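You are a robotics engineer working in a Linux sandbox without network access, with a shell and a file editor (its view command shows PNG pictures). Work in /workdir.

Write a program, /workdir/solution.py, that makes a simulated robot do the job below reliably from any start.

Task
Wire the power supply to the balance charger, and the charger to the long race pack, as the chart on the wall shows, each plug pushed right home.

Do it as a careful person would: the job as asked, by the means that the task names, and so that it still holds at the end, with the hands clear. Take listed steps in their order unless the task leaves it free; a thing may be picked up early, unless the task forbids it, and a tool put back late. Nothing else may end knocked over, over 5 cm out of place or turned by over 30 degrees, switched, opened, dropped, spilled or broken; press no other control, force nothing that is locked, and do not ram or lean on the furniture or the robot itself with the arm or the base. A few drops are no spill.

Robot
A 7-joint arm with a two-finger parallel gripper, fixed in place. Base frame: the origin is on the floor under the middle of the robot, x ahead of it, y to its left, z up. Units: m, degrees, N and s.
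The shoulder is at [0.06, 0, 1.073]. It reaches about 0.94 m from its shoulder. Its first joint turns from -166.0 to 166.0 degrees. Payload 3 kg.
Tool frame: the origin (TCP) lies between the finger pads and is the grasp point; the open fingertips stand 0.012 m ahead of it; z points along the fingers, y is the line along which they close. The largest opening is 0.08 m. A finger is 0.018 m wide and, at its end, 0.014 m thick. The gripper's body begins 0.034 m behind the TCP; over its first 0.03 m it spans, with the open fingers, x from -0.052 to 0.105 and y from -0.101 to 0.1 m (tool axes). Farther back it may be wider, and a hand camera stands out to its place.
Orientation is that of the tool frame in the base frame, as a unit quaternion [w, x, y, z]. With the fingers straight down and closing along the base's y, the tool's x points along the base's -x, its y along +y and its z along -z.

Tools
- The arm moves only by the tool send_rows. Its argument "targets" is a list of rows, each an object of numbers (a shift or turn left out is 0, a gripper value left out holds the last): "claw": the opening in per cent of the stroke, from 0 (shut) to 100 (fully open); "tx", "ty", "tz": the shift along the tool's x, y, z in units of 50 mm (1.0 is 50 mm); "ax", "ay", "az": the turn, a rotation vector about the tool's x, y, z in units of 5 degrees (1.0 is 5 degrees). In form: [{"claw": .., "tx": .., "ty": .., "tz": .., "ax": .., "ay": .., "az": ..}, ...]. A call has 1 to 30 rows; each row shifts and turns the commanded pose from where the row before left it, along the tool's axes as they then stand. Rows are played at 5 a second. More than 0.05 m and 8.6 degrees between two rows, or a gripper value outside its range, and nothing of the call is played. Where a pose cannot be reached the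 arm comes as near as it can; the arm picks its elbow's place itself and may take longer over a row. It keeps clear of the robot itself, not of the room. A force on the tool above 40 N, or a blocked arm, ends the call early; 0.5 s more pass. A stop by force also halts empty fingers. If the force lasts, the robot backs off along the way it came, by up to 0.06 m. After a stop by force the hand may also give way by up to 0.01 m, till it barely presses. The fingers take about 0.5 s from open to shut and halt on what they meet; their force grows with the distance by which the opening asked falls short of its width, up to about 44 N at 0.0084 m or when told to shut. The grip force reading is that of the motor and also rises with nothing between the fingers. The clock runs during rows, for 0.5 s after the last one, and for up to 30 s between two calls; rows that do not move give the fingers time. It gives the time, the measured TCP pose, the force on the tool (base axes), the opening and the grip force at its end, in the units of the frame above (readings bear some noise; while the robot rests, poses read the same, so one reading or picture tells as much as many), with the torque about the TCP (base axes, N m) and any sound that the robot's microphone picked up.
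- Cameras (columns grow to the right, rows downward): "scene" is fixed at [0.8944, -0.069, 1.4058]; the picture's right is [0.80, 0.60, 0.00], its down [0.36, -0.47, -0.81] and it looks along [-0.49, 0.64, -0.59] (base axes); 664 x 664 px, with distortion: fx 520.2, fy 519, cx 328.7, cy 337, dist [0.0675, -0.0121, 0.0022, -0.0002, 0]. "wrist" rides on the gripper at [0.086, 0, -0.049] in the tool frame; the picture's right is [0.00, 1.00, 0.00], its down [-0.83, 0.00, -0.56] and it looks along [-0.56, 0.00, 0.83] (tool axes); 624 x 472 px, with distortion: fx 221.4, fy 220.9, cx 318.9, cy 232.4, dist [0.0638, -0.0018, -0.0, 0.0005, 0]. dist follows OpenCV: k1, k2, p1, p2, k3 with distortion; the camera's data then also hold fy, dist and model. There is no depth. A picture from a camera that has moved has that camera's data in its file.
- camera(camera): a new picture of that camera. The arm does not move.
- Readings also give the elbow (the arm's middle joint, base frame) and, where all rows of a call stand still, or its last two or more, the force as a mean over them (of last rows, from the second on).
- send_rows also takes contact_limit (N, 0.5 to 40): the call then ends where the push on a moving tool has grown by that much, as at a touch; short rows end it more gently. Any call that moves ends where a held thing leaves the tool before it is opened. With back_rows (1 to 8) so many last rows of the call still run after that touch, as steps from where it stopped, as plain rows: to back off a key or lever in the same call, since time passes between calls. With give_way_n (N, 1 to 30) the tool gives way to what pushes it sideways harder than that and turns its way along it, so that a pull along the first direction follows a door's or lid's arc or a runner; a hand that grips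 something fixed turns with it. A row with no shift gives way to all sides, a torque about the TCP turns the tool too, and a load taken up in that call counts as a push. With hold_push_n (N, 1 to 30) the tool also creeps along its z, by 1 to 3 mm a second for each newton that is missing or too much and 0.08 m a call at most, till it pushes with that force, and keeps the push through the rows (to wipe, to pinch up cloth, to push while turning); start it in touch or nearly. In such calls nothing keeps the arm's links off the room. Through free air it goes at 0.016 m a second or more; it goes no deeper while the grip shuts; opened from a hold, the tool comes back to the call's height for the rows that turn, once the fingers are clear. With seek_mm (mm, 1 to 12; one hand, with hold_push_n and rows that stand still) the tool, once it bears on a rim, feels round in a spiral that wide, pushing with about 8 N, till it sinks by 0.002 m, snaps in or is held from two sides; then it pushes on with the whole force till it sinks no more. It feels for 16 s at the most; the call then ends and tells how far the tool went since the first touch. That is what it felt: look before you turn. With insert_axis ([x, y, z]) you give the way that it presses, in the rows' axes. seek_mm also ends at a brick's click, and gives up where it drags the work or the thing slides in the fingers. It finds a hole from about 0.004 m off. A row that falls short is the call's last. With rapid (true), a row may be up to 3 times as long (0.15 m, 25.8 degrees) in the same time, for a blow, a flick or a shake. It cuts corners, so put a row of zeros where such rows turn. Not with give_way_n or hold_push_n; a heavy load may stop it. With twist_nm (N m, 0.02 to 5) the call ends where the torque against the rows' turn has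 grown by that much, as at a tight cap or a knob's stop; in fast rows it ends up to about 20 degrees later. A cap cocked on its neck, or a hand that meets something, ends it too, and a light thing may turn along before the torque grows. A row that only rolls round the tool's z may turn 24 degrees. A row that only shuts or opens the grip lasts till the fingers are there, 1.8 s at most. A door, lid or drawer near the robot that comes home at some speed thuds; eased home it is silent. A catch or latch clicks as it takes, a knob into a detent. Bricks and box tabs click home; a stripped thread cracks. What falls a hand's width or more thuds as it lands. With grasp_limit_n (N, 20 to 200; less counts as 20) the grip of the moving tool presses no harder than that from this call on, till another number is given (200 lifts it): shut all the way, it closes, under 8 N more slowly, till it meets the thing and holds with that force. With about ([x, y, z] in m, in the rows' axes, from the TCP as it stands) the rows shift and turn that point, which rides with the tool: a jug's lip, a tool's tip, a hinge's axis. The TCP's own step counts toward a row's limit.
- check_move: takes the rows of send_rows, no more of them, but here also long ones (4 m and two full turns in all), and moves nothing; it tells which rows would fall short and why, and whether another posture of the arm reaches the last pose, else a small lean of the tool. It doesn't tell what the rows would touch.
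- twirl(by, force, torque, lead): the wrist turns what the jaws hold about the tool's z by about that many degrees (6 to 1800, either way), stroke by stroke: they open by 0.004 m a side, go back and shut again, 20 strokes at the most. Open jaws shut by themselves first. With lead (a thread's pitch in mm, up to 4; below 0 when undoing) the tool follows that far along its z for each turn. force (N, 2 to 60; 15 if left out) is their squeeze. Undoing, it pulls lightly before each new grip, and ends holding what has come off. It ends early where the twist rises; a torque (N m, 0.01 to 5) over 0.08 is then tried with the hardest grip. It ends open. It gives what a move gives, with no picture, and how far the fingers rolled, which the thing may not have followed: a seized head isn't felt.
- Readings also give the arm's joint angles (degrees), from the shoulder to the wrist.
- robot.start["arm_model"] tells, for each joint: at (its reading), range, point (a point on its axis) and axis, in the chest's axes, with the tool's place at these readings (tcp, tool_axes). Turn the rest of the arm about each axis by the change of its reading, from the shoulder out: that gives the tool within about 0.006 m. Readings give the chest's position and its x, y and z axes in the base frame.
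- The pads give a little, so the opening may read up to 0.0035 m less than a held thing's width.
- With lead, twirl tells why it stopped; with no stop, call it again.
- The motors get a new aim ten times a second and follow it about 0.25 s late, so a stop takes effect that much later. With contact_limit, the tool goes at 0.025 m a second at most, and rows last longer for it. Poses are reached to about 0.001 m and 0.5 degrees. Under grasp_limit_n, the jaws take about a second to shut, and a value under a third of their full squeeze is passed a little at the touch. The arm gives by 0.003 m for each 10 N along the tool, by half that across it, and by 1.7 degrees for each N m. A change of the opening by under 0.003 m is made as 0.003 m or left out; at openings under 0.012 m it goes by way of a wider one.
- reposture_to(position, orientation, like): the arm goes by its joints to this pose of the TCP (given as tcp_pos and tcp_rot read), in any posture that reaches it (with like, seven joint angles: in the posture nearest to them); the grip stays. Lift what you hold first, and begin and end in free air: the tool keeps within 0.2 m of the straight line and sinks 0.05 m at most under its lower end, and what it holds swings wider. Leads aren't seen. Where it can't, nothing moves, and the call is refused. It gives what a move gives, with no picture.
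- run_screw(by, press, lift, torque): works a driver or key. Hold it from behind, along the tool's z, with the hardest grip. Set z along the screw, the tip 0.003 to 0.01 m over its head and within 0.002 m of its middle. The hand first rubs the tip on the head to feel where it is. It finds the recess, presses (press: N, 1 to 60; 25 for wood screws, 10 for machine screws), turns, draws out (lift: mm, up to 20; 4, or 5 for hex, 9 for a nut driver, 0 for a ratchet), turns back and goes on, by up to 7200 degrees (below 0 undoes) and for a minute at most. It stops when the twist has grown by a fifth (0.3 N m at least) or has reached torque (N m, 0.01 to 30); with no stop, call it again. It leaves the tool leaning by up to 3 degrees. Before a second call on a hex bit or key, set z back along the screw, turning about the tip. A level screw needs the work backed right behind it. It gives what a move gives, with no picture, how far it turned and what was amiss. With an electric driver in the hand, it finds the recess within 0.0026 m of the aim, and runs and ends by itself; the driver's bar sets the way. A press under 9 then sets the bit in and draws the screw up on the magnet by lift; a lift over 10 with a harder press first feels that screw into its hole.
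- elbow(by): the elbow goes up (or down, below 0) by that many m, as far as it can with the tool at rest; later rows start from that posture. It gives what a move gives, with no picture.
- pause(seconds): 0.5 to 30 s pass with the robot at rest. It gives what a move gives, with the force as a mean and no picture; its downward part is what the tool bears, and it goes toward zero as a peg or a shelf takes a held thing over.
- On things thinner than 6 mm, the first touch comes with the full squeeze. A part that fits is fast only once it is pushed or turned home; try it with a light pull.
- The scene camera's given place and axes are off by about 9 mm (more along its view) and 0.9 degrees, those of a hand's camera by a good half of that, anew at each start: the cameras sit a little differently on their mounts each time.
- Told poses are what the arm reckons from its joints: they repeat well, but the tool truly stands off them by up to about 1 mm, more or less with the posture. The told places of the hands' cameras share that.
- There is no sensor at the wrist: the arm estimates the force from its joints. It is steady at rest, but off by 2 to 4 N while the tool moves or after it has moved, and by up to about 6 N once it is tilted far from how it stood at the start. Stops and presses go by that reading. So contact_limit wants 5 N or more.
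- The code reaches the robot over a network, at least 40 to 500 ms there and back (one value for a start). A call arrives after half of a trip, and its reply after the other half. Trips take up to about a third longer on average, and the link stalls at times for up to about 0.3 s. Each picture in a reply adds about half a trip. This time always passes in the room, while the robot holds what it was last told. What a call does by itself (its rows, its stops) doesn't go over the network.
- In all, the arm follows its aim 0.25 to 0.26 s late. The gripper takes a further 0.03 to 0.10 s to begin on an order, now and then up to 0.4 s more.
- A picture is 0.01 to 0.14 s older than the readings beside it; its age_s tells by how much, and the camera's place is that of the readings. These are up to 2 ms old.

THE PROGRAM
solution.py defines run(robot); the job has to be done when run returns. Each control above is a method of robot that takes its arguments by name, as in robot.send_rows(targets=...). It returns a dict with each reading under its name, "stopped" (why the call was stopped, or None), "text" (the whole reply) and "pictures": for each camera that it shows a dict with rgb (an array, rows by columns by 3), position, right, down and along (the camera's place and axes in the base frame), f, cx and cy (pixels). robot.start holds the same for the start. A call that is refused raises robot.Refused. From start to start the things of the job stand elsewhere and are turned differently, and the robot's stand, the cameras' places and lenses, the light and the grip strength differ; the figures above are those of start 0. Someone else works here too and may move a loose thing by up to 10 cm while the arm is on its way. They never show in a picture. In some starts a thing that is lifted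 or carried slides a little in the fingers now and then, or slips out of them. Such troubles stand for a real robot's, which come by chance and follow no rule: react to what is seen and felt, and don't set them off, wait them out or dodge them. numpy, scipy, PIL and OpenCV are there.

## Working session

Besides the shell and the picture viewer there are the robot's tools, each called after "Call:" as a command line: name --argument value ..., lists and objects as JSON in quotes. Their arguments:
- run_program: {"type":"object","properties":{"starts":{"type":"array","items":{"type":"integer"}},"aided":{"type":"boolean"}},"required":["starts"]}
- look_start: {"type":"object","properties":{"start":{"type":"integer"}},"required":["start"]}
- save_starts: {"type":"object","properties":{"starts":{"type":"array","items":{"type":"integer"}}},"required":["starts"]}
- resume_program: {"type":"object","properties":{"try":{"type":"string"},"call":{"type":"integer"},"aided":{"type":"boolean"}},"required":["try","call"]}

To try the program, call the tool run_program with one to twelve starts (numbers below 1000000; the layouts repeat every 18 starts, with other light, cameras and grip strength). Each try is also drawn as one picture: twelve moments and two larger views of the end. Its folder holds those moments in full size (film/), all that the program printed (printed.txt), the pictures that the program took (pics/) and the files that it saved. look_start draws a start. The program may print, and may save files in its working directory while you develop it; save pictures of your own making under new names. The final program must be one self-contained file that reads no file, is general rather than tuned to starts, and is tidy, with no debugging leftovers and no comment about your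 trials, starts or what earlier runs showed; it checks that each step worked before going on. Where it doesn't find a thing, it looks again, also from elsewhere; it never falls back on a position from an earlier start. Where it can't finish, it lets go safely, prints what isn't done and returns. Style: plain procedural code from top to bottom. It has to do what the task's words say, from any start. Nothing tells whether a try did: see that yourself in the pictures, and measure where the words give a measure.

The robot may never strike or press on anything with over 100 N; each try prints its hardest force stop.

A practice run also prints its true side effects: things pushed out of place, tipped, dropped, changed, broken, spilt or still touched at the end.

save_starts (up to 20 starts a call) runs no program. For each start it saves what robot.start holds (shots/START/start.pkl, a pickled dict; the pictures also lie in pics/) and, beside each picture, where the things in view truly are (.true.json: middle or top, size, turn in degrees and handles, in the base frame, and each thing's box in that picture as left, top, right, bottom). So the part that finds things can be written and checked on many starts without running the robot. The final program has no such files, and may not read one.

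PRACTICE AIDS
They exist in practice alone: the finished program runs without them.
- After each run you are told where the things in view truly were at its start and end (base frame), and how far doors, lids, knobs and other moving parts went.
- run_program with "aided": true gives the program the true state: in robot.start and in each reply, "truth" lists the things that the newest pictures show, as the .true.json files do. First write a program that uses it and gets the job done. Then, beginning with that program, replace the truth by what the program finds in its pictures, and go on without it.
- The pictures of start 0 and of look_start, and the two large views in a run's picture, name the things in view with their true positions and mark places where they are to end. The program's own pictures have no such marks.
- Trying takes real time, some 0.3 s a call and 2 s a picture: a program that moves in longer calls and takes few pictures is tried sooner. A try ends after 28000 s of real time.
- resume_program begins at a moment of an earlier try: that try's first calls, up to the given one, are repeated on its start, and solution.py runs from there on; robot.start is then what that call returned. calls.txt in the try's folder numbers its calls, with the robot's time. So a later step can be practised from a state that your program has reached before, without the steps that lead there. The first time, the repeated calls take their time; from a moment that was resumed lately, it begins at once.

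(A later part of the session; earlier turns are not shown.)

```bash
cd /workdir; for d in runs/023_*; do echo -n "${d##*_} "; tail -1 $d/dev.txt; done; for d in runs/023_*; do echo $d; grep -n "stop\|press False\|heard\|UNTW\|LOST\|MOVED\|LAY" $d/dev.txt | cut -c1-170; done; ls runs/023_start22/film
```

```text
start19 END 10 real1410 dr2 B1 dr2 B1 R0 R0 W3 W3 - - R2 R2 db4 B4 - - - - - LAY B4x B4
start22 END 10 real1899 B1 B1 dr2 dr0 R0 R0 dw3 UNTWIST dr2 dw3 - - - - - - - - LAY B4x B4 B4 W3 W3 R2 - - - - - - - - LAY R2x MOVED NOTAKE R2x MOVED R2
start24 END 10 real1738 dr2 db1 R0 R0 dr2 db1 db1 db1 B1 db1 dr2 B1 dw3 B4 B4 W3 W3 R2 R2
start26 END 10 real1299 dr2 R0 R0 dr2 B1 B1 W3 W3 B4 db4 B4 R2 R2
start28 END 10 real1362 db1 dr2 B1 B1 R0 R0 W3 - - LAY W3x dr2 W3 B4 B4 R2 R2
start31 END 10 real1898 dr2 dr2 B1 B1 R0 dr2 dr0 dr0 R0 dw3 db4 B4 B4 dr2 dw3 W3 W3 R2 - - - - R2
start34 END 10 real1527 db1 db1 R0 R0 dr2 db1 db1 B1 B1 B4 B4 dr2 W3 W3 R2 R2
start35 END 10 real1387 db4 UNTWIST dw3 db1 R0 R0 dr2 B1 - - - B1 W3 W3 R2 R2 B4 B4
runs/023_start19
50:    press False t637 p-23,-297,51 tilt6.1 w9.7 F2,-0,-1 j1,19 row 3: it sank and bears again, or
51:    press False t638 p-21,-297,51 tilt3.5 w9.7 F-28,-2,9 j1,23 
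74:    press False t903 p-34,-387,43 tilt8.1 w9.9 F-0,1,-2 j43,21 row 3: it sank and bears again, or
75:    press False t905 p-33,-387,43 tilt5.4 w9.9 F-26,1,2 j40,25 
76:    press False t906 p-32,-387,42 tilt3.4 w9.9 F-27,0,3 j38,28 
77:    press False t908 p-32,-388,43 tilt1.3 w9.9 F-29,2,2 j36,31 
78:    press False t930 p-37,-382,53 tilt8.1 w9.9 F-8,2,-5 j39,21 
79:  LAY -138,-367,14
88:END 10 real1410 dr2 B1 dr2 B1 R0 R0 W3 W3 - - R2 R2 db4 B4 - - - - - LAY B4x B4
runs/023_start22
37:    stop t514 p-240,-262,69 tilt7.8 w12.4 F-0,2,1 j53,-4 SHORT
39:  UNTWIST t514 p-240,-262,69 tilt7.8 w12.4 F-0,2,1 j53,-4 SHORT -> t516 p-131,-262,260 tilt8.0 w12.4 F-0,1,1 j0,40 
52:    press False t702 p-28,-144,45 tilt11.4 w11.1 F-3,2,0 j-23,8 row 3: it sank and bears again, or
53:    press False t704 p-27,-143,45 tilt8.8 w11.1 F-26,0,4 j-21,12 
54:    press False t705 p-27,-143,45 tilt6.8 w11.1 F-28,-2,3 j-19,15 
55:    press False t707 p-26,-143,45 tilt4.8 w11.1 F-26,1,4 j-17,17 
56:    press False t726 p-26,-143,45 tilt5.4 w11.1 F-3,1,2 j-17,16 row 3: it sank and bears again, or
57:    press False t728 p-25,-143,46 tilt3.0 w11.1 F-28,-0,8 j-15,20 
58:    press False t729 p-24,-143,46 tilt1.1 w11.1 F-26,1,9 j-13,23 
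59:    press False t731 p-23,-143,45 tilt-1.3 w11.1 F-28,1,4 j-12,26 
60:  LAY -98,-224,14
96:    press False t1170 p-24,-295,57 tilt21.6 w10.0 F-3,3,-1 j-31,-12 row 3: it sank and bears again, or
97:    press False t1172 p-22,-295,55 tilt23.2 w10.0 F-25,3,2 j-29,-15 
98:    press False t1173 p-22,-295,53 tilt25.2 w9.7 F-28,1,-0 j-27,-19 
99:    press False t1175 p-21,-295,53 tilt27.2 w9.7 F-27,2,-1 j-25,-22 
100:    press False t1188 p-22,-295,57 tilt10.1 w10.0 F-3,3,4 j-29,9 row 3: it sank and bears again, or
101:    press False t1190 p-20,-295,54 tilt11.5 w10.0 F-26,3,4 j-31,7 
102:    press False t1191 p-19,-295,52 tilt13.7 w10.0 F-27,5,1 j-33,3 
103:    press False t1193 p-19,-295,52 tilt15.6 w10.0 F-28,2,-1 j-35,-0 
104:    stop t1211 p-184,-198,23 tilt8.3 w10.0 F-0,1,7 j-65,-9 row 8: the force on the tool chang
105:  LAY -184,-197,14
109:  MOVED
114:  MOVED
120:END 10 real1899 B1 B1 dr2 dr0 R0 R0 dw3 UNTWIST dr2 dw3 - - - - - - - - LAY B4x B4 B4 W3 W3 R2 - - - - - - - - LAY R2x MOVED NOTAKE R2x MOVED R2
runs/023_start24
1:    stop t49 p114,774,872 tilt-4.3 w12.4 F0,0,-1 j6,90 SHORT
3:    stop t52 p-63,165,123 tilt-9.1 w12.4 F-0,1,-0 j6,88 SHORT
4:    stop t53 p-63,165,123 tilt-9.1 w12.4 F-0,1,0 j6,88 SHORT
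9:    stop t113 p-81,178,147 tilt-12.4 w12.4 F-1,-0,0 j9,89 SHORT
10:    stop t114 p-81,178,147 tilt-12.3 w12.4 F-1,-0,0 j9,89 SHORT
15:    stop t175 p-82,180,146 tilt-12.6 w12.2 F-2,1,1 j6,88 SHORT
16:    stop t176 p-82,180,146 tilt-12.5 w12.2 F-1,0,1 j6,88 SHORT
23:    stop t241 p-49,152,141 tilt-9.9 w12.0 F0,-0,0 j-1,89 SHORT
24:    stop t241 p-49,152,141 tilt-9.9 w12.0 F0,-0,0 j-1,89 SHORT
31:    stop t305 p-28,166,125 tilt-1.3 w12.0 F-0,-1,-0 j-3,78 SHORT
32:    stop t306 p-29,166,125 tilt-1.3 w12.0 F-0,-1,-0 j-3,79 SHORT
37:    stop t363 p-72,170,147 tilt-12.3 w12.4 F-2,-0,1 j2,90 SHORT
38:    stop t364 p-72,170,146 tilt-12.3 w12.4 F-2,-0,1 j2,90 SHORT
43:    stop t426 p-77,176,146 tilt-12.2 w12.2 F-0,-0,0 j4,88 SHORT
44:    stop t427 p-77,176,146 tilt-12.2 w12.2 F-0,-0,0 j4,88 SHORT
49:    stop t485 p-82,177,147 tilt-12.9 w12.2 F-0,0,0 j3,90 SHORT
50:    stop t486 p-82,177,147 tilt-12.9 w12.2 F-0,0,0 j3,90 SHORT
55:    stop t545 p-86,186,146 tilt-12.3 w12.2 F0,-0,-0 j2,88 SHORT
56:    stop t546 p-86,186,146 tilt-12.2 w12.2 F1,-0,-0 j2,88 SHORT
63:    stop t613 p-49,142,141 tilt-11.5 w12.0 F-0,1,0 j-1,90 SHORT
64:    stop t614 p-49,143,142 tilt-11.5 w12.0 F-1,-1,0 j-1,89 SHORT
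69:    stop t671 p-83,181,144 tilt-12.1 w12.6 F-1,-1,1 j5,91 SHORT
70:    stop t672 p-83,180,144 tilt-12.2 w12.6 F-1,0,-0 j5,93 SHORT
75:    stop t732 p-81,177,148 tilt-12.9 w12.6 F-1,-0,0 j3,89 SHORT
76:    stop t732 p-81,177,148 tilt-12.8 w12.6 F-1,-0,0 j3,89 SHORT
83:    stop t803 p-35,156,131 tilt-5.0 w12.0 F-1,-0,-1 j4,84 SHORT
84:    stop t803 p-37,157,132 tilt-5.6 w12.0 F-2,-0,0 j4,84 SHORT
89:    stop t876 p-111,202,151 tilt-15.0 w12.0 F-0,1,1 j3,91 SHORT
90:    stop t877 p-110,202,151 tilt-14.9 w12.0 F-1,1,2 j3,91 SHORT
97:    stop t949 p-112,204,149 tilt-14.9 w12.4 F-1,-0,-0 j0,92 SHORT
98:    stop t950 p-112,203,150 tilt-14.9 w12.4 F-1,-0,1 j-0,94 SHORT
105:    stop t1016 p-110,202,151 tilt-14.9 w12.0 F1,-1,1 j-7,91 SHORT
106:    stop t1017 p-110,201,151 tilt-14.9 w12.0 F1,0,1 j-7,91 SHORT
113:    stop t1080 p-112,203,149 tilt-14.9 w12.0 F1,0,1 j-7,89 SHORT
114:    stop t1080 p-112,203,149 tilt-14.9 w12.0 F0,1,1 j-7,90 SHORT
121:    stop t1140 p-112,203,150 tilt-15.0 w12.0 F0,0,1 j1,93 SHORT
122:    stop t1141 p-111,202,150 tilt-15.2 w12.0 F1,-0,1 j1,92 SHORT
129:    stop t1203 p-113,205,148 tilt-14.8 w12.0 F1,-0,0 j-3,92 SHORT
130:    stop t1204 p-112,204,149 tilt-14.8 w12.0 F-1,1,-1 j-3,92 SHORT
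137:    stop t1264 p-114,205,150 tilt-15.0 w12.0 F-0,1,2 j4,92 SHORT
138:    stop t1264 p-113,205,150 tilt-14.9 w12.0 F-0,2,1 j4,92 SHORT
runs/023_start26
1:    stop t49 p188,768,871 tilt-4.7 w11.7 F-1,2,-0 j8,87 SHORT
3:    stop t53 p-65,160,121 tilt-8.3 w11.7 F0,2,-1 j8,87 SHORT
4:    stop t53 p-66,159,122 tilt-8.5 w11.7 F1,1,-0 j8,87 SHORT
9:    stop t136 p-120,204,151 tilt-14.9 w12.6 F1,2,0 j26,93 SHORT
10:    stop t137 p-120,203,151 tilt-15.0 w12.6 F0,-1,-0 j24,93 SHORT
17:    stop t191 p-44,131,138 tilt-8.4 w12.0 F1,-0,1 j22,89 SHORT
18:    stop t192 p-45,131,138 tilt-8.5 w12.0 F0,-0,-1 j22,91 SHORT
25:    stop t260 p-19,158,119 tilt3.7 w11.9 F-1,1,-1 j19,77 SHORT
26:    stop t260 p-20,158,119 tilt3.2 w11.9 F0,1,-0 j19,77 SHORT
31:    stop t321 p-86,175,146 tilt-11.6 w12.0 F-0,-0,-1 j22,90 SHORT
32:    stop t322 p-86,175,146 tilt-11.5 w12.0 F-0,-0,-1 j22,90 SHORT
39:    stop t391 p-25,139,125 tilt-1.9 w12.0 F1,-0,-1 j17,81 SHORT
40:    stop t392 p-26,139,126 tilt-2.1 w12.0 F2,-0,-1 j17,82 SHORT
47:    stop t457 p-47,132,140 tilt-9.2 w12.1 F-0,2,0 j12,88 SHORT
48:    stop t458 p-48,132,140 tilt-9.3 w12.1 F2,1,-1 j7,87 SHORT
55:    stop t537 p-120,205,148 tilt-14.8 w12.0 F1,1,2 j8,93 SHORT
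56:    stop t538 p-119,204,149 tilt-14.8 w12.0 F1,0,3 j8,95 SHORT
63:    stop t607 p-121,204,149 tilt-14.9 w11.7 F1,1,-0 j1,93 SHORT
64:    stop t608 p-120,203,150 tilt-15.0 w11.7 F0,0,0 j1,94 SHORT
70:    stop t662 p-8,-144,54 tilt2.5 w18.0 F-1,0,0 j-3,41 row 1: the force on the tool chang
72:    stop t683 p-120,203,148 tilt-15.2 w12.0 F0,-0,0 j0,94 SHORT
73:    stop t684 p-120,203,148 tilt-15.2 w12.0 F0,-0,0 j0,94 SHORT
78:    stop t737 p-119,203,151 tilt-14.8 w12.2 F-1,1,0 j-0,91 SHORT
79:    stop t738 p-118,202,151 tilt-14.8 w12.2 F1,2,0 j-0,94 SHORT
86:    stop t805 p-119,203,150 tilt-14.7 w12.0 F2,-0,0 j-9,95 SHORT
87:    stop t806 p-120,203,149 tilt-14.8 w12.0 F2,-0,0 j-9,95 SHORT
94:    stop t877 p-121,204,150 tilt-15.1 w12.0 F0,2,1 j-9,92 SHORT
95:    stop t878 p-119,203,150 tilt-15.0 w12.0 F1,1,-0 j-9,93 SHORT
101:    stop t930 p-8,-106,65 tilt2.4 w18.0 F-1,1,0 j-4,44 row 1: the force on the tool chang
103:    stop t951 p-121,206,150 tilt-15.0 w12.0 F0,-0,-1 j-0,92 SHORT
104:    stop t952 p-121,205,149 tilt-15.1 w12.0 F1,-1,-0 j-0,92 SHORT
runs/023_start28
10:    stop t176 p-61,195,150 tilt-14.4 w12.1 F0,-3,1 j-2,90 SHORT
11:    stop t176 p-61,198,149 tilt-14.5 w12.1 F0,-3,1 j-2,93 SHORT
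24:    stop t304 p-59,193,150 tilt-14.6 w12.1 F-0,-1,2 j-6,92 SHORT
25:    stop t305 p-60,195,149 tilt-14.6 w12.1 F0,-1,2 j-6,92 SHORT
32:    stop t378 p-59,195,149 tilt-14.2 w12.1 F-2,-2,4 j-7,91 SHORT
33:    stop t379 p-59,196,149 tilt-14.4 w12.1 F-1,-2,3 j-7,92 SHORT
40:    stop t441 p-57,197,147 tilt-14.0 w11.7 F-0,-3,1 j-2,91 SHORT
41:    stop t442 p-59,197,148 tilt-14.3 w11.7 F0,-2,1 j-3,94 SHORT
48:    stop t519 p-64,199,151 tilt-15.2 w11.7 F0,-1,1 j-6,93 SHORT
53:    press False t577 p-26,-344,57 tilt7.6 w9.7 F-6,2,1 j-12,23 
54:    press False t598 p-22,-341,47 tilt3.0 w9.7 F-10,-1,2 j-11,30 
55:    stop t611 p-95,-261,24 tilt8.9 w9.7 F1,1,1 j-17,10 row 8: the force on the tool chang
56:  LAY -98,-262,14
58:    stop t632 p-63,199,151 tilt-14.9 w11.7 F-0,-0,1 j-10,94 SHORT
59:    stop t633 p-63,198,150 tilt-14.9 w11.7 F-1,0,1 j-10,94 SHORT
64:    stop t692 p-65,200,151 tilt-15.0 w12.8 F-1,-1,1 j10,94 SHORT
65:    stop t693 p-64,199,150 tilt-15.0 w12.8 F-1,-0,0 j10,94 SHORT
78:    stop t830 p-64,199,150 tilt-14.9 w12.1 F-1,-1,2 j18,95 SHORT
79:    stop t830 p-63,198,151 tilt-15.0 w12.1 F-1,-1,2 j18,95 SHORT
86:    stop t893 p-64,201,148 tilt-14.6 w11.7 F-1,-2,3 j9,94 SHORT
87:    stop t894 p-63,199,149 tilt-14.7 w11.7 F-1,-2,2 j7,92 SHORT
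94:    stop t957 p-64,198,150 tilt-15.0 w12.1 F-0,-2,1 j-2,93 SHORT
95:    stop t957 p-64,198,150 tilt-15.0 w12.1 F-0,-2,1 j-2,93 SHORT
102:    stop t1024 p-63,199,151 tilt-14.9 w11.9 F-0,-2,0 j-3,91 SHORT
103:    stop t1025 p-63,199,151 tilt-14.8 w11.9 F-0,-2,1 j-3,92 SHORT
105:END 10 real1362 db1 dr2 B1 B1 R0 R0 W3 - - LAY W3x dr2 W3 B4 B4 R2 R2
runs/023_start31
73:    stop t1094 p-273,-195,16 tilt6.0 w2.6 F4,1,-1 j-67,-7 row 1: the force on the tool passe
74:    stop t1096 p-275,-196,16 tilt5.9 w3.7 F2,-1,0 j-67,-7 row 1: the force on the tool passe
75:    stop t1099 p-275,-197,16 tilt5.7 w2.6 F1,-3,2 j-67,-7 row 1: the force on the tool passe
76:    stop t1102 p-276,-197,16 tilt5.8 w3.7 F1,-1,-2 j-67,-8 row 1: the force on the tool passe
77:    stop t1104 p-277,-197,15 tilt5.7 w3.7 F1,-0,0 j-67,-8 row 1: the force on the tool passe
101:    press False t1391 p-27,-106,48 tilt9.2 w11.1 F-1,2,0 j-0,16 row 3: it sank and bears again, or
102:    press False t1392 p-25,-106,48 tilt6.2 w11.1 F-23,0,7 j0,21 
103:    press False t1394 p-22,-106,48 tilt4.4 w11.1 F-25,-0,6 j0,24 
104:    press False t1396 p-19,-106,48 tilt2.2 w11.1 F-24,-1,3 j1,27 
runs/023_start34
runs/023_start35
2:    stop t54 p-60,189,115 tilt-11.4 w12.3 F-0,-0,1 j-12,93 SHORT
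3:    stop t54 p-61,190,122 tilt-12.4 w12.3 F-1,-0,0 j-6,90 SHORT
8:  UNTWIST t116 p-334,-325,114 tilt5.5 w12.3 F0,0,-0 j61,28  -> t118 p-130,-325,260 tilt8.0 w12.3 F-0,1,-1 j2,41 
9:    stop t133 p-68,201,152 tilt-15.0 w12.3 F2,-0,0 j-9,92 SHORT
10:    stop t134 p-68,200,151 tilt-15.0 w12.3 F1,-0,-0 j-10,92 SHORT
15:    stop t194 p-68,200,150 tilt-14.9 w11.7 F1,1,-2 j-17,95 SHORT
16:    stop t195 p-68,199,151 tilt-14.8 w11.7 F1,0,-0 j-17,94 SHORT
21:    stop t243 p-62,195,150 tilt-14.5 w12.0 F1,-0,-1 j-14,93 SHORT
22:    stop t243 p-63,195,150 tilt-14.4 w12.0 F0,1,-0 j-14,95 SHORT
29:    stop t310 p-59,192,149 tilt-14.0 w12.0 F-0,1,-0 j-12,93 SHORT
30:    stop t311 p-60,194,149 tilt-14.3 w12.0 F-1,-1,-2 j-11,93 SHORT
37:    stop t373 p-55,195,146 tilt-12.6 w12.0 F-0,0,-1 j-20,92 SHORT
38:    stop t373 p-56,195,148 tilt-12.9 w12.0 F-1,1,-2 j-20,93 SHORT
43:    stop t449 p-69,200,148 tilt-15.0 w12.3 F1,1,-0 j-14,93 SHORT
44:    stop t450 p-68,199,149 tilt-15.0 w12.3 F2,-0,-1 j-14,94 SHORT
51:    stop t499 p-57,194,148 tilt-13.5 w12.0 F1,0,-0 j-21,93 SHORT
52:    stop t500 p-58,194,148 tilt-13.5 w12.0 F1,0,-0 j-22,93 SHORT
57:    press False t554 p-28,-37,48 tilt10.7 w11.1 F-3,0,-0 j-44,32 row 3: it sank and bears again, or
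58:    press False t555 p-26,-37,48 tilt8.2 w11.1 F-27,-5,6 j-42,36 
59:    press False t557 p-25,-37,49 tilt6.2 w11.1 F-26,-4,4 j-40,38 
62:    stop t566 p-59,192,151 tilt-14.3 w12.0 F1,0,-2 j-23,94 SHORT
63:    stop t566 p-61,193,149 tilt-14.4 w12.0 F1,-0,-1 j-23,94 SHORT
70:    stop t638 p-68,200,150 tilt-15.1 w12.0 F0,-1,-1 j-14,92 SHORT
71:    stop t639 p-67,199,150 tilt-15.0 w12.0 F0,-1,-2 j-12,93 SHORT
78:    stop t703 p-68,200,149 tilt-14.7 w11.7 F0,1,-2 j-17,91 SHORT
79:    stop t704 p-68,200,149 tilt-14.9 w11.7 F1,-0,-2 j-16,92 SHORT
86:    stop t774 p-68,200,148 tilt-14.9 w12.0 F-1,-1,-2 j-10,93 SHORT
87:    stop t775 p-68,200,149 tilt-14.9 w12.0 F-0,-0,-2 j-10,94 SHORT
94:    stop t844 p-68,200,150 tilt-15.0 w12.0 F1,-0,-2 j-3,93 SHORT
95:    stop t845 p-68,200,150 tilt-15.0 w12.0 F1,-0,-1 j-3,93 SHORT
102:    stop t916 p-69,201,149 tilt-15.0 w12.0 F1,1,-1 j-1,93 SHORT
103:    stop t916 p-68,200,149 tilt-15.0 w12.0 F1,1,-2 j-1,93 SHORT
110:    stop t981 p-68,200,149 tilt-15.0 w12.6 F1,0,-1 j-11,93 SHORT
111:    stop t982 p-67,199,149 tilt-14.9 w12.6 F0,0,-1 j-11,93 SHORT
113:END 10 real1387 db4 UNTWIST dw3 db1 R0 R0 dr2 B1 - - - B1 W3 W3 R2 R2 B4 B4
00_0s.png
01_48s.png
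02_100s.png
03_126s.png
04_198s.png
05_315s.png
06_449s.png
07_619s.png
08_860s.png
09_1010s.png
10_1190s.png
11_1333s.png
```

View /workdir/runs/023_start22/film.png

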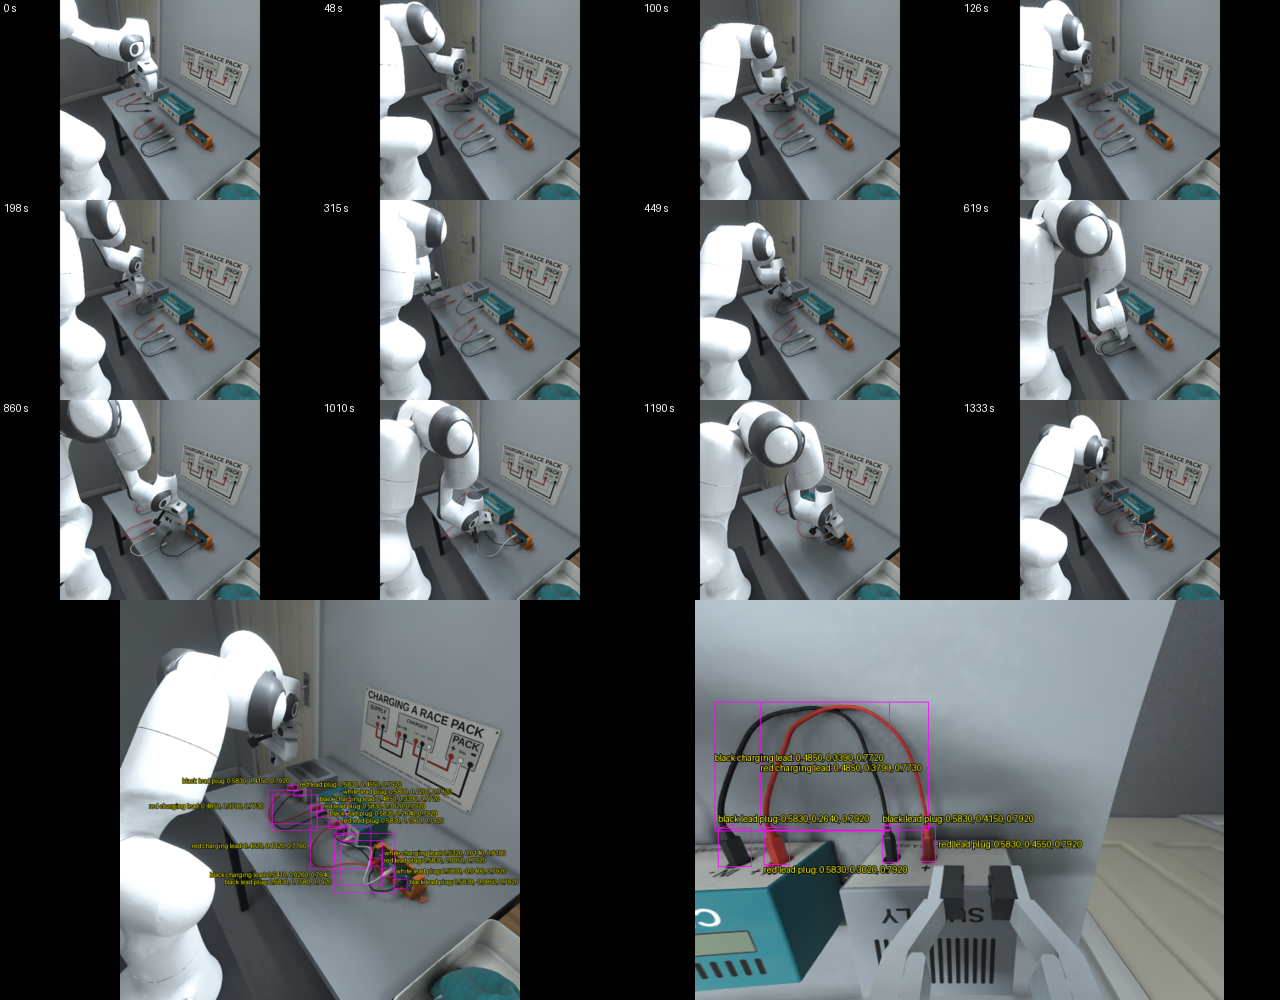

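```bash
cd /workdir; f(){ echo "== $1"; grep -v SHORT runs/023_start$1/dev.txt | sed -n "$2p" | cut -c1-175; }; f 19 46,53; f 19 69,86; f 22 47,61; f 22 91,118; f 31 69,80; f 31 97,106; grep -B5 -A4 "press False" runs/023_start28/dev.txt | grep -v SHORT | cut -c1-170;  grep -B4 -A2 "press False" runs/023_start35/dev.txt | grep -v SHORT | cut -c1-170; cat runs/023_start24/printed.txt; head -5 runs/023_start24/calls.txt
```

```text
== 19
MAP 9 t592 real48 r0:9 r2:7 b1:14<0 b4:7 w3:10 min0.60 
  order r2 b4 ready True ['-116,-93,6,30,0 room21 leaves30 skew0', '-197,-63,6,19,0 room28 leaves11 skew0']
  take True dz-0.1 t616 p-132,-102,14 tilt7.2 w10.9 F0,-1,-3 j-9,4 
  inhand 0.0 8.0 w10.5 true pitch2 d15,1,-8
    press False t637 p-23,-297,51 tilt6.1 w9.7 F2,-0,-1 j1,19 row 3: it sank and bears again, or
    press False t638 p-21,-297,51 tilt3.5 w9.7 F-28,-2,9 j1,23 
    press True t640 p-17,-297,51 tilt1.4 w9.7 F-28,0,9 j1,27 
  R2 ('pack', '+')
== 19
  B4 ('charger', 'OUT -')
MAP 13 t860 real67 r0:8 r2:11<4 b1:14<0 b4:10 w3:11<2 min0.60 
  order b4 ready True ['-105,-397,6,290,0 room2 leaves50 skew25']
  take True dz0.1 t889 p-111,-381,15 tilt5.7 w9.9 F-0,-1,1 j54,14 
  inhand -1.5 3.5 w9.9 true pitch2 d20,1,-6
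    press False t903 p-34,-387,43 tilt8.1 w9.9 F-0,1,-2 j43,21 row 3: it sank and bears again, or
    press False t905 p-33,-387,43 tilt5.4 w9.9 F-26,1,2 j40,25 
    press False t906 p-32,-387,42 tilt3.4 w9.9 F-27,0,3 j38,28 
    press False t908 p-32,-388,43 tilt1.3 w9.9 F-29,2,2 j36,31 
    press False t930 p-37,-382,53 tilt8.1 w9.9 F-8,2,-5 j39,21 
  LAY -138,-367,14
  B4x ('pack', '-')
MAP 14 t964 real30 r0:8 r2:10<4 b1:15<0 b4:10 w3:12<2 min0.60 
  order b4 ready True ['-116,-384,6,312,0 room9 leaves50 skew0']
  take True dz0.0 t990 p-128,-370,15 tilt5.4 w9.9 F-1,-1,-1 j41,8 
  inhand 1.5 8.0 w9.9 true pitch0 d12,1,-7
    press True t1006 p-17,-388,50 tilt6.9 w9.9 F-2,-1,-1 j30,22 row 3: it sank and bears again, or
  B4 ('pack', '-')
== 22
  order b4 w3 r2 ready True ['-101,-241,6,347,0 room9 leaves17 skew15', '-120,-323,6,347,0 room25 leaves12 skew0']
  take True dz0.0 t680 p-118,-237,15 tilt7.9 w11.1 F-0,1,2 j-19,-4 
  inhand -6.0 9.5 w11.1 true pitch1 d13,0,-8
    press False t702 p-28,-144,45 tilt11.4 w11.1 F-3,2,0 j-23,8 row 3: it sank and bears again, or
    press False t704 p-27,-143,45 tilt8.8 w11.1 F-26,0,4 j-21,12 
    press False t705 p-27,-143,45 tilt6.8 w11.1 F-28,-2,3 j-19,15 
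    press False t707 p-26,-143,45 tilt4.8 w11.1 F-26,1,4 j-17,17 
    press False t726 p-26,-143,45 tilt5.4 w11.1 F-3,1,2 j-17,16 row 3: it sank and bears again, or
    press False t728 p-25,-143,46 tilt3.0 w11.1 F-28,-0,8 j-15,20 
    press False t729 p-24,-143,46 tilt1.1 w11.1 F-26,1,9 j-13,23 
    press False t731 p-23,-143,45 tilt-1.3 w11.1 F-28,1,4 j-12,26 
  LAY -98,-224,14
  B4x ('charger', 'OUT -')
MAP 11 t772 real31 r0:8 r2:5 b1:12<0 b4:6 w3:8<4 min0.60 
  order b4 w3 r2 ready True ['-117,-326,6,330,0 room27 leaves14 skew0', '-82,-229,6,347,0 room28 leaves12 skew0']
== 22
  order r2 ready True ['-104,-190,6,327,0 room1 leaves50 skew15']
  take True dz0.4 t1139 p-123,-177,15 tilt7.7 w11.1 F-0,2,1 j-42,2 
  inhand -12.0 8.5 w11.1 true pitch-1 d20,1,-8
    press False t1170 p-24,-295,57 tilt21.6 w10.0 F-3,3,-1 j-31,-12 row 3: it sank and bears again, or
    press False t1172 p-22,-295,55 tilt23.2 w10.0 F-25,3,2 j-29,-15 
    press False t1173 p-22,-295,53 tilt25.2 w9.7 F-28,1,-0 j-27,-19 
    press False t1175 p-21,-295,53 tilt27.2 w9.7 F-27,2,-1 j-25,-22 
    press False t1188 p-22,-295,57 tilt10.1 w10.0 F-3,3,4 j-29,9 row 3: it sank and bears again, or
    press False t1190 p-20,-295,54 tilt11.5 w10.0 F-26,3,4 j-31,7 
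    press False t1191 p-19,-295,52 tilt13.7 w10.0 F-27,5,1 j-33,3 
    press False t1193 p-19,-295,52 tilt15.6 w10.0 F-28,2,-1 j-35,-0 
    stop t1211 p-184,-198,23 tilt8.3 w10.0 F-0,1,7 j-65,-9 row 8: the force on the tool chang
  LAY -184,-197,14
  R2x ('pack', '+')
MAP 17 t1236 real34 r0:8 r2:8 b1:12<0 b4:17<3 w3:38<4 min0.60 
  order r2 ready True ['-141,-201,6,4,0 room25 leaves50 skew0']
  MOVED
  take False dz99.3 t1247 p-159,-202,114 tilt8.1 w18.1 F-1,2,2 j-6,11 
  R2x ('pack', '+')
MAP 18 t1266 real38 r0:8 r2:8 b1:12<0 b4:17<3 w3:38<4 min0.60 
  order r2 ready True ['-141,-201,6,4,0 room20 leaves50 skew0']
  MOVED
  take True dz-0.4 t1289 p-159,-202,14 tilt8.1 w10.8 F-0,3,2 j-14,-8 
  inhand -1.5 7.0 w10.8 true pitch0 d14,1,-7
    press True t1308 p-17,-296,50 tilt5.8 w10.0 F-1,1,1 j-2,13 row 3: it sank and bears again, or
  R2 ('pack', '+')
MAP 19 t1332 real40 r0:8 r2:9<3 b1:12<0 b4:20<3<2 w3:40<4 min0.60 
END 10 real1899 B1 B1 dr2 dr0 R0 R0 dw3 UNTWIST dr2 dw3 - - - - - - - - LAY B4x B4 B4 W3 W3 R2 - - - - - - - - LAY R2x MOVED NOTAKE R2x MOVED R2
== 31
  dr2 at -279,-28,14,32 to -294,-2,14 room13.5 gain1.2
MAP 15 t1067 real31 r0:8 r2:6 b1:12<0 b4:10 w3:10 min0.60 
  order w3 r2 ready False ['-94,-88,6,20,0 room21 leaves0 skew0', '-135,-200,6,7,0 room19 leaves-4 skew0']
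  take True dz2.1 t1093 p-273,-194,16 tilt6.0 w2.6 F3,2,0 j-67,-7 
    stop t1094 p-273,-195,16 tilt6.0 w2.6 F4,1,-1 j-67,-7 row 1: the force on the tool passe
    stop t1096 p-275,-196,16 tilt5.9 w3.7 F2,-1,0 j-67,-7 row 1: the force on the tool passe
    stop t1099 p-275,-197,16 tilt5.7 w2.6 F1,-3,2 j-67,-7 row 1: the force on the tool passe
    stop t1102 p-276,-197,16 tilt5.8 w3.7 F1,-1,-2 j-67,-8 row 1: the force on the tool passe
    stop t1104 p-277,-197,15 tilt5.7 w3.7 F1,-0,0 j-67,-8 row 1: the force on the tool passe
  dw3 at -272,-194,14,-44 to -312,-263,14 room11.1 gain0.7
MAP 16 t1132 real29 r0:8 r2:6 b1:12<0 b4:10 w3:11 min0.60 
  order w3 r2 ready True ['-103,-95,6,10,0 room18 leaves22 skew0', '-158,-260,6,337,0 room31 leaves4 skew-0']
== 31
MAP 19 t1348 real36 r0:8 r2:6 b1:12<0 b4:13<3<2 w3:11<2 min0.60 
  order r2 ready True ['-194,-59,6,95,0 room34 leaves50 skew0']
  take True dz0.6 t1371 p-192,-77,15 tilt-0.7 w11.1 F4,-2,-0 j-11,8 
  inhand -3.0 5.5 w11.1 true pitch0 d13,0,-8
    press False t1391 p-27,-106,48 tilt9.2 w11.1 F-1,2,0 j-0,16 row 3: it sank and bears again, or
    press False t1392 p-25,-106,48 tilt6.2 w11.1 F-23,0,7 j0,21 
    press False t1394 p-22,-106,48 tilt4.4 w11.1 F-25,-0,6 j0,24 
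    press False t1396 p-19,-106,48 tilt2.2 w11.1 F-24,-1,3 j1,27 
    press True t1411 p-13,-106,49 tilt1.1 w11.1 F2,-1,1 j0,30 row 3: it sank and bears again, or
  R2 ('charger', 'OUT +')
MAP 8 t520 real51 r0:8 r2:6<3 b1:14<0 b4:7 w3:10<2 min0.60 
  order w3 r2 b4 ready True ['-127,-260,9,335,0 room34 leaves50 skew0']
  take True dz0.6 t546 p-143,-252,19 tilt7.4 w10.8 F3,-1,2 j-16,7 
  inhand -3.0 12.0 w10.3 true pitch0 d11,0,-11
    press False t577 p-26,-344,57 tilt7.6 w9.7 F-6,2,1 j-12,23 
    press False t598 p-22,-341,47 tilt3.0 w9.7 F-10,-1,2 j-11,30 
    stop t611 p-95,-261,24 tilt8.9 w9.7 F1,1,1 j-17,10 row 8: the force on the tool chang
  LAY -98,-262,14
  W3x ('pack', 'BAL')
MAP 8 t514 real55 r0:10<1 r2:6 b1:9 b4:16 w3:8 min0.55 
  order b1 w3 r2 b4 ready True ['-93,-102,6,306,0 room3 leaves50 skew5']
  take True dz-0.4 t539 p-105,-85,14 tilt5.0 w11.1 F-1,1,0 j-39,29 
  inhand -4.5 7.5 w11.1 true pitch1 d14,0,-8
    press False t554 p-28,-37,48 tilt10.7 w11.1 F-3,0,-0 j-44,32 row 3: it sank and bears again, or
    press False t555 p-26,-37,48 tilt8.2 w11.1 F-27,-5,6 j-42,36 
    press False t557 p-25,-37,49 tilt6.2 w11.1 F-26,-4,4 j-40,38 
    press True t558 p-19,-37,49 tilt4.0 w11.1 F-26,-5,5 j-38,42 
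  B1 ('charger', 'IN -')
All five leads are plugged in as the chart shows.
1 4.9 s send_rows
2 5.0 s camera
3 7.3 s send_rows
4 7.3 s camera
5 11.2 s send_rows
```

```bash
cd /workdir; cat my/t_ih3.py | head -50; for d in runs/023_* runs/018_*; do echo -n "${d##*_}: "; grep -h inhand $d/dev.txt | awk '{printf "[%s %s %s|%s %s] ",$2,$3,$4,substr($6,6),substr($7,2)}'; echo; done
```

```text
exec(open('my/t_ih.py').read().split("if __name__")[0]+open('my/ih.py').read())
D=data(); D=[(a,b) for a,b in zip(D,D[1:]) if a['k']==0 and b['k']==1 and abs(a['t'][4]-b['t'][4])<=1 and a['t'][4]<25]
np.set_printoptions(precision=1,suppress=True,linewidth=200)
for cfg in sys.argv[1:]:
    NOSE,REAR,LOW,R1,R2,BOOT,PIN,BLUR,K,RH,NW,CH,LONG,TW,MW,PR=-2,-28.5,-3,4.2,2.6,-40.5,12,0.6,0.015,6.0,1,0,1,1.5,0.5,0.01
    exec(cfg); O=[]; t0=time.time()
    for e,f in D:
        p=e['tool'][0]; sc,pi,un=plug_in_hand([e['view'],f['view']],p,e['colour'],e['dep'])
        P=e['pose']; tu=p[2]-(P[2]-(P[0]-p[0])*np.tan(P[4])); L=e['dep']+PIN_LENGTH[e['colour']]
        O.append((COLOURS.index(e['colour']),e['k'],e['s'],sc,np.degrees(pi-P[4]),1000*(un-tu),1000*(-un+L*np.sin(pi)+tu-L*np.sin(P[4])),np.degrees(P[4]),1000*(P[0]-p[0]-e['dep'])))
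    O=np.array(O); print(cfg,'t%.1f'%((time.time()-t0)/len(O)))
    for c in range(3):
        m=O[O[:,0]==c]
        print('  ',c,len(m),'sc%.2f'%m[:,3].min(),'pitch',np.percentile(m[:,4],[0,10,50,90,100]),'tip',np.percentile(m[:,6],[0,10,50,90,100]),'bad',(abs(m[:,4])>3.5).sum(),flush=True)
    np.save('my/o.npy',O)
start19: [1.5 8.0 w10.9|2 13,1,-7] [0.0 6.5 w10.9|1 12,0,-6] [-1.5 7.0 w10.9|0 14,0,-7] [-1.5 7.5 w10.9|-2 12,0,-7] [0.0 10.5 w9.6|0 12,0,-11] [-1.5 11.0 w9.6|0 12,1,-12] [0.0 8.0 w10.5|2 15,1,-8] [1.5 6.5 w10.3|3 13,1,-6] [1.5 8.5 w10.9|1 11,1,-7] [-1.5 3.5 w9.9|2 20,1,-6] [1.5 8.0 w9.9|0 12,1,-7] 
start22: [0.0 8.0 w11.1|0 19,1,-8] [-3.0 8.0 w11.1|-1 13,0,-8] [0.0 8.0 w11.1|1 13,0,-8] [-3.0 9.0 w11.1|-1 11,1,-8] [-6.0 9.5 w11.1|1 13,0,-8] [-1.5 7.0 w11.1|0 12,0,-7] [-1.5 7.0 w11.1|0 13,1,-7] [0.0 8.0 w11.1|1 10,0,-8] [-4.5 6.0 w11.1|-2 12,1,-7] [0.0 8.0 w11.1|1 11,1,-8] [-12.0 8.5 w11.1|-1 20,1,-8] [-1.5 7.0 w10.8|0 14,1,-7] 
start24: [0.0 7.5 w11.0|0 12,1,-8] [1.5 7.0 w10.8|2 11,1,-7] [-1.5 9.0 w11.0|-1 17,1,-9] [-1.5 8.0 w11.0|-1 11,1,-8] [0.0 8.0 w10.8|2 12,0,-8] [-1.5 6.5 w11.0|-1 11,1,-7] [-1.5 7.0 w11.2|0 9,0,-8] [0.0 7.0 w11.0|1 9,0,-7] [0.0 9.0 w10.0|1 11,1,-10] [0.0 7.0 w11.0|0 11,1,-8] 
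start26: [1.5 8.5 w10.6|1 13,0,-10] [0.0 8.0 w11.0|1 12,-0,-10] [0.0 7.5 w11.0|0 12,0,-9] [0.0 7.5 w11.1|-1 12,-1,-9] [-3.0 7.0 w11.0|0 10,0,-9] [9.0 9.5 w10.0|13 10,0,-11] [0.0 7.5 w11.0|0 12,1,-9] [1.5 7.5 w11.1|1 12,0,-8] [-1.5 6.5 w11.1|0 13,1,-8] [-1.5 7.0 w11.1|-1 13,-0,-9] 
start28: [6.0 8.5 w11.0|7 13,1,-6] [0.0 7.5 w11.2|0 14,1,-6] [-4.5 5.5 w11.0|0 19,1,-7] [7.5 9.0 w10.6|9 19,1,-6] [1.5 11.0 w10.6|0 12,1,-12] [-3.0 12.0 w10.3|0 11,0,-11] [0.0 12.5 w10.6|0 11,-0,-12] [1.5 8.0 w10.6|3 14,0,-8] [1.5 10.0 w9.9|2 20,0,-9] [-1.5 8.0 w11.0|-1 14,1,-7] [-1.5 8.5 w11.0|0 14,1,-9] 
start31: [-1.5 8.5 w11.1|0 10,0,-9] [0.0 7.0 w11.1|0 11,-1,-8] [0.0 7.5 w11.1|0 11,0,-8] [0.0 6.5 w11.1|2 13,0,-8] [-1.5 7.5 w11.1|1 12,0,-8] [0.0 6.0 w11.1|2 12,-0,-7] [1.5 8.0 w11.1|1 7,-0,-8] [-3.0 6.5 w11.1|-2 9,-1,-8] [-1.5 6.0 w11.1|0 11,0,-8] [-3.0 5.5 w11.1|0 13,0,-8] 
start34: [0.0 7.0 w10.9|1 11,0,-8] [0.0 6.5 w10.9|0 12,0,-7] [-1.5 8.0 w10.9|0 11,-0,-9] [-1.5 7.0 w10.9|-1 12,-0,-8] [-3.0 7.5 w10.9|0 11,0,-8] [0.0 11.0 w9.5|0 13,-0,-12] [1.5 7.5 w10.9|2 8,-0,-8] [-1.5 10.5 w9.5|-1 10,0,-12] [1.5 7.5 w10.9|2 10,0,-8] [0.0 6.5 w10.9|0 20,-0,-9] 
start35: [0.0 7.0 w11.1|1 10,-0,-8] [0.0 8.5 w11.1|0 10,1,-9] [0.0 7.0 w11.1|1 11,0,-8] [-4.5 7.5 w11.1|1 14,0,-8] [-3.0 7.0 w11.1|0 8,1,-8] [0.0 11.0 w9.6|0 9,0,-13] [-1.5 6.5 w11.1|0 13,0,-8] [-3.0 6.0 w11.1|0 13,0,-8] [-4.5 8.5 w11.1|0 10,0,-8] [0.0 8.5 w10.8|1 11,-0,-9] 
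start11: [1.5 8.0 w10.8|0 16,0,-8] [-3.0 6.5 w10.9|-1 10,1,-7] [1.5 9.0 w10.8|1 10,0,-8] [-1.5 7.5 w10.8|-1 14,0,-8] [0.0 8.0 w10.8|1 11,-0,-9] [1.5 7.5 w10.8|1 11,0,-8] [0.0 6.0 w11.1|0 10,1,-7] [0.0 8.0 w10.8|0 8,0,-8] [1.5 7.5 w10.8|2 11,0,-8] [1.5 4.5 w10.5|4 20,-0,-6] 
start13: [4.5 7.5 w11.0|2 11,1,-9] [-1.5 8.0 w11.0|0 13,1,-9] [18.0 11.5 w9.6|18 11,0,-9] [0.0 9.0 w11.0|0 12,1,-9] [0.0 8.0 w11.0|0 13,0,-9] 
start4: [-1.5 7.5 w11.0|-1 19,0,-9] [0.0 6.0 w11.0|3 12,-0,-6] [1.5 8.5 w11.0|1 7,-0,-8] [-1.5 8.0 w10.8|0 17,-0,-10] [-1.5 9.5 w11.0|0 8,-1,-9] 
start7: [1.5 8.0 w10.9|2 11,-1,-9] [-1.5 7.5 w10.9|1 11,-1,-8] [0.0 9.0 w10.9|1 10,0,-9] [0.0 9.0 w10.9|0 10,-0,-9] [0.0 7.0 w10.9|1 12,-1,-8] [0.0 5.0 w11.2|1 12,-1,-6] [0.0 7.5 w10.9|2 12,-0,-8] [-1.5 7.0 w10.9|0 12,-1,-9] [0.0 7.0 w10.9|1 9,0,-8] [0.0 8.0 w10.9|0 8,-0,-8] 
```

```bash
cd /workdir; grep -n "press" runs/023_start24/dev.txt | cut -c1-150; grep -n "take" runs/023_start24/dev.txt | cut -c1-150; awk '$2>1083 && $2<1112' runs/023_start31/calls.txt
```

```text
21:    press True t234 p-16,0,50 tilt5.8 w11.0 F-1,0,-1 j-7,39 row 3: it sank and bears again, or
29:    press True t299 p-14,153,49 tilt4.3 w10.0 F-1,-1,1 j-5,61 row 3: it sank and bears again, or
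61:    press True t606 p-10,-38,50 tilt-0.3 w11.0 F-3,-1,1 j-4,46 row 3: it sank and bears again, or
81:    press True t796 p-10,113,51 tilt3.8 w11.0 F-0,-1,-1 j2,55 row 3: the force on the tool passe
95:    press True t928 p-10,-144,51 tilt-0.2 w10.4 F-1,1,-1 j0,39 row 3: it sank and bears again, or
103:    press True t996 p-14,-387,49 tilt5.1 w10.0 F0,-1,-2 j-7,27 row 3: it sank and bears again, or
111:    press True t1060 p-9,-343,50 tilt1.2 w11.0 F-0,-1,0 j-6,34 row 3: it sank and bears again, or
119:    press True t1119 p-15,-182,50 tilt5.2 w11.0 F-2,-1,-1 j-2,30 row 3: it sank and bears again, or
127:    press True t1183 p-16,-298,52 tilt4.5 w10.0 F-1,-0,1 j-2,28 row 3: it sank and bears again, or
135:    press True t1243 p-14,-107,50 tilt6.2 w11.0 F2,1,-1 j0,31 row 3: it sank and bears again, or
7:  take True dz0.3 t99 p-222,-96,14 tilt7.7 w2.2 F-0,-0,4 j-3,4 
13:  take True dz0.3 t159 p-89,-9,14 tilt7.4 w2.2 F0,1,0 j-6,22 
19:  take True dz-0.1 t217 p-149,74,14 tilt7.4 w11.0 F-0,1,0 j-7,28 
27:  take True dz-0.1 t284 p-118,146,14 tilt6.2 w10.8 F-2,-0,0 j-13,32 
35:  take True dz-1.0 t352 p-135,-24,14 tilt7.6 w11.2 F1,-1,-0 j-9,17 
41:  take True dz0.3 t410 p-90,-91,14 tilt8.0 w2.2 F0,-0,-1 j-8,18 
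47:  take True dz0.2 t473 p-215,-30,14 tilt2.8 w2.2 F-0,0,1 j-5,11 
53:  take True dz0.1 t533 p-247,39,14 tilt7.5 w2.2 F-0,-1,1 j-16,13 
59:  take True dz0.5 t585 p-186,32,15 tilt7.3 w11.0 F0,-1,1 j-14,15 
67:  take True dz0.1 t656 p-223,-4,14 tilt-0.6 w2.8 F-2,-1,3 j-6,15 
73:  take True dz0.2 t718 p-198,-15,14 tilt7.8 w2.6 F0,0,-1 j-14,13 
79:  take True dz0.5 t777 p-184,163,15 tilt1.4 w11.0 F-0,-0,-0 j-11,29 
87:  take True dz-0.6 t852 p-148,-188,14 tilt7.9 w11.0 F-0,-1,1 j-7,9 
93:  take True dz-0.1 t904 p-117,-353,14 tilt8.1 w11.0 F-0,0,1 j3,8 
101:  take True dz-0.1 t980 p-119,-385,14 tilt4.7 w11.0 F0,1,-1 j-3,12 
109:  take True dz-1.0 t1040 p-164,-271,14 tilt8.0 w11.2 F-1,-1,0 j-13,4 
117:  take True dz-0.2 t1103 p-150,-203,14 tilt4.2 w11.2 F-1,0,0 j-10,10 
125:  take True dz0.6 t1163 p-136,-125,15 tilt7.8 w11.0 F0,-0,1 j-10,12 
133:  take True dz-0.3 t1225 p-180,-64,14 tilt-2.3 w11.2 F-0,1,2 j-16,20 
461 1087.2 s send_rows
462 1089.6 s send_rows
463 1091.5 s send_rows
464 1093.1 s send_rows
465 1094.5 s send_rows
466 1096.9 s send_rows
467 1099.7 s send_rows
468 1102.7 s send_rows
469 1104.1 s send_rows
470 1106.5 s send_rows
471 1110.9 s send_rows
```

```bash
cd /workdir; cat > solution.py <<'E'
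def run(robot):
    print(robot.start['text'][:1500])
    r=robot.camera(camera='scene'); r=robot.camera(camera='wrist')
    for rows,k in (([dict(tx=0.0)]*3,{}),([dict(tz=-0.04)]*3,{}),([dict(tz=-0.1)]*4,{})):
        r=robot.send_rows(targets=rows,**k); print('--',r['stopped'],r['tcp_pos'],r['force'],r['moment'],r['joint angles'],r['elbow'])
E
```

```text
(no output)
```

Call:
resume_program --try "023_start31" --call 465 --aided true

```text
start 31: the program ran to its end; ended at 1109 s after 5 calls; force stops 4, the hardest at 40 N; side effects: charge white lead is still touched; picture: runs/024_start31/film.png
truly, at the start (base frame, m): red charging lead middle [-0.032, 0.522, 0.751]; red lead plug middle [0.026, 0.62, 0.755], turned -52.0 degrees; red lead plug middle [0.077, 0.554, 0.755], turned -52.0 degrees; black charging lead middle [0.135, 0.51, 0.753]; black lead plug middle [0.181, 0.609, 0.755], turned -46.0 degrees; black lead plug middle [0.239, 0.562, 0.755], turned -45.0 degrees; red charging lead middle [0.156, 0.504, 0.753]; red lead plug middle [0.223, 0.6, 0.755], turned -57.0 degrees; red lead plug middle [0.264, 0.526, 0.755], turned -52.0 degrees; white charging lead middle [0.29, 0.352, 0.753]; white lead plug middle [0.302, 0.462, 0.755], turned -29.0 degrees; white lead plug middle [0.376, 0.422, 0.755], turned -29.0 degrees; black charging lead middle [0.299, 0.259, 0.753]; black lead plug middle [0.39, 0.328, 0.755], turned -73.0 degrees; black lead plug middle [0.411, 0.247, 0.755], turned -75.0 degrees; teal club t-shirt middle [0.711, 0.014, 0.798], its own corners (two of the hem, then the upper outer ends) [[0.783, -0.047, 0.757], [0.69, 0.008, 0.756], [0.859, 0.048, 0.766], [0.718, -0.078, 0.755]], the middle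 of its top edge [0.656, 0.115, 0.758], 12% lying open
truly, at the end (base frame, m): red charging lead middle [0.181, 0.575, 0.773]; red lead plug middle [0.197, 0.699, 0.792], turned -45.0 degrees; red lead plug middle [0.305, 0.591, 0.792], turned -45.0 degrees; black charging lead middle [0.209, 0.548, 0.771]; black lead plug middle [0.225, 0.671, 0.792], turned -45.0 degrees; black lead plug middle [0.332, 0.564, 0.792], turned -45.0 degrees; red charging lead middle [0.15, 0.35, 0.751]; red lead plug middle [0.13, 0.465, 0.755], turned -18.0 degrees; red lead plug middle [0.241, 0.432, 0.755], turned -23.0 degrees; white charging lead middle [0.254, 0.316, 0.753]; white lead plug middle [0.296, 0.444, 0.755], turned -36.0 degrees; white lead plug middle [0.374, 0.301, 0.755], turned -66.0 degrees; black charging lead middle [0.435, 0.346, 0.776]; black lead plug middle [0.407, 0.489, 0.792], turned -45.0 degrees; black lead plug middle [0.579, 0.317, 0.792], turned -45.0 degrees
time_s: 1094.5
tcp_pos: [0.2547, 0.2642, 0.7655]
tcp_rot: [0.07, -0.007, 0.998, 0.003]
force: [1.7, 3.6, -1.1]
moment: [-0.44, 0.18, -0.22]
grip_width: 0.0026
grip_force: 24.8
joint angles: [82.0, 20.7, -37.0, 160.3, -66.9, -7.1, 113.7]
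elbow: [0.1332, 0.165, 1.345]
joints allow a turn about the tool's z of: [130.0, -340.0]
chest position: [-0.0, -0.0016, 1.0729]
chest axes: [[1.0, 0.0, -0.0001], [0.0, 1.0, 0.0013], [0.0001, -0.0013, 1.0]]
stops so far: 1, the hardest at 40 N
stopped in row 1: the force on the tool passed its limit at 40 N (the readings are from after the stop); the commanded pose is now the measured one
-- stopped in row 1: the force on the tool passed its limit at 40 N (the readings are from after the stop); the commanded pose is now the measured one [0.2536, 0.2613, 0.766] [3.2, 0.4, 1.3] [-0.04, 0.55, -0.2] [81.9, 20.8, -37.6, 160.7, -67.5, -8.2, 113.5] [0.1341, 0.164, 1.345]
-- stopped in row 1: the force on the tool passed its limit at 40 N (the readings are from after the stop); the commanded pose is now the measured one [0.2527, 0.2606, 0.7665] [0.5, -0.7, 1.5] [-0.08, 0.11, -0.12] [81.6, 20.6, -37.5, 160.8, -67.7, -8.4, 113.4] [0.1349, 0.163, 1.346]
-- stopped in row 1: the force on the tool passed its limit at 40 N (the readings are from after the stop); the commanded pose is now the measured one [0.2523, 0.2594, 0.7674] [3.4, -0.1, 2.8] [-0.23, 0.47, -0.1] [81.2, 20.4, -37.4, 161.0, -68.0, -8.6, 113.2] [0.1359, 0.1619, 1.346]
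```

```bash
cd /workdir; ls runs/024_start31/pics; python3 -c "
import cv2,glob,numpy as np
f=sorted(glob.glob('runs/024_start31/pics/*scene.png'))[-1]; g=sorted(glob.glob('runs/024_start31/pics/*wrist.png'))[-1]
a=cv2.imread(f); b=cv2.imread(g); b=cv2.resize(b,(int(624*664/472),664)); cv2.imwrite('my/z.png',np.hstack([a,b]))"
```

```text
516_scene.json
516_scene.png
517_wrist.json
517_wrist.png
```

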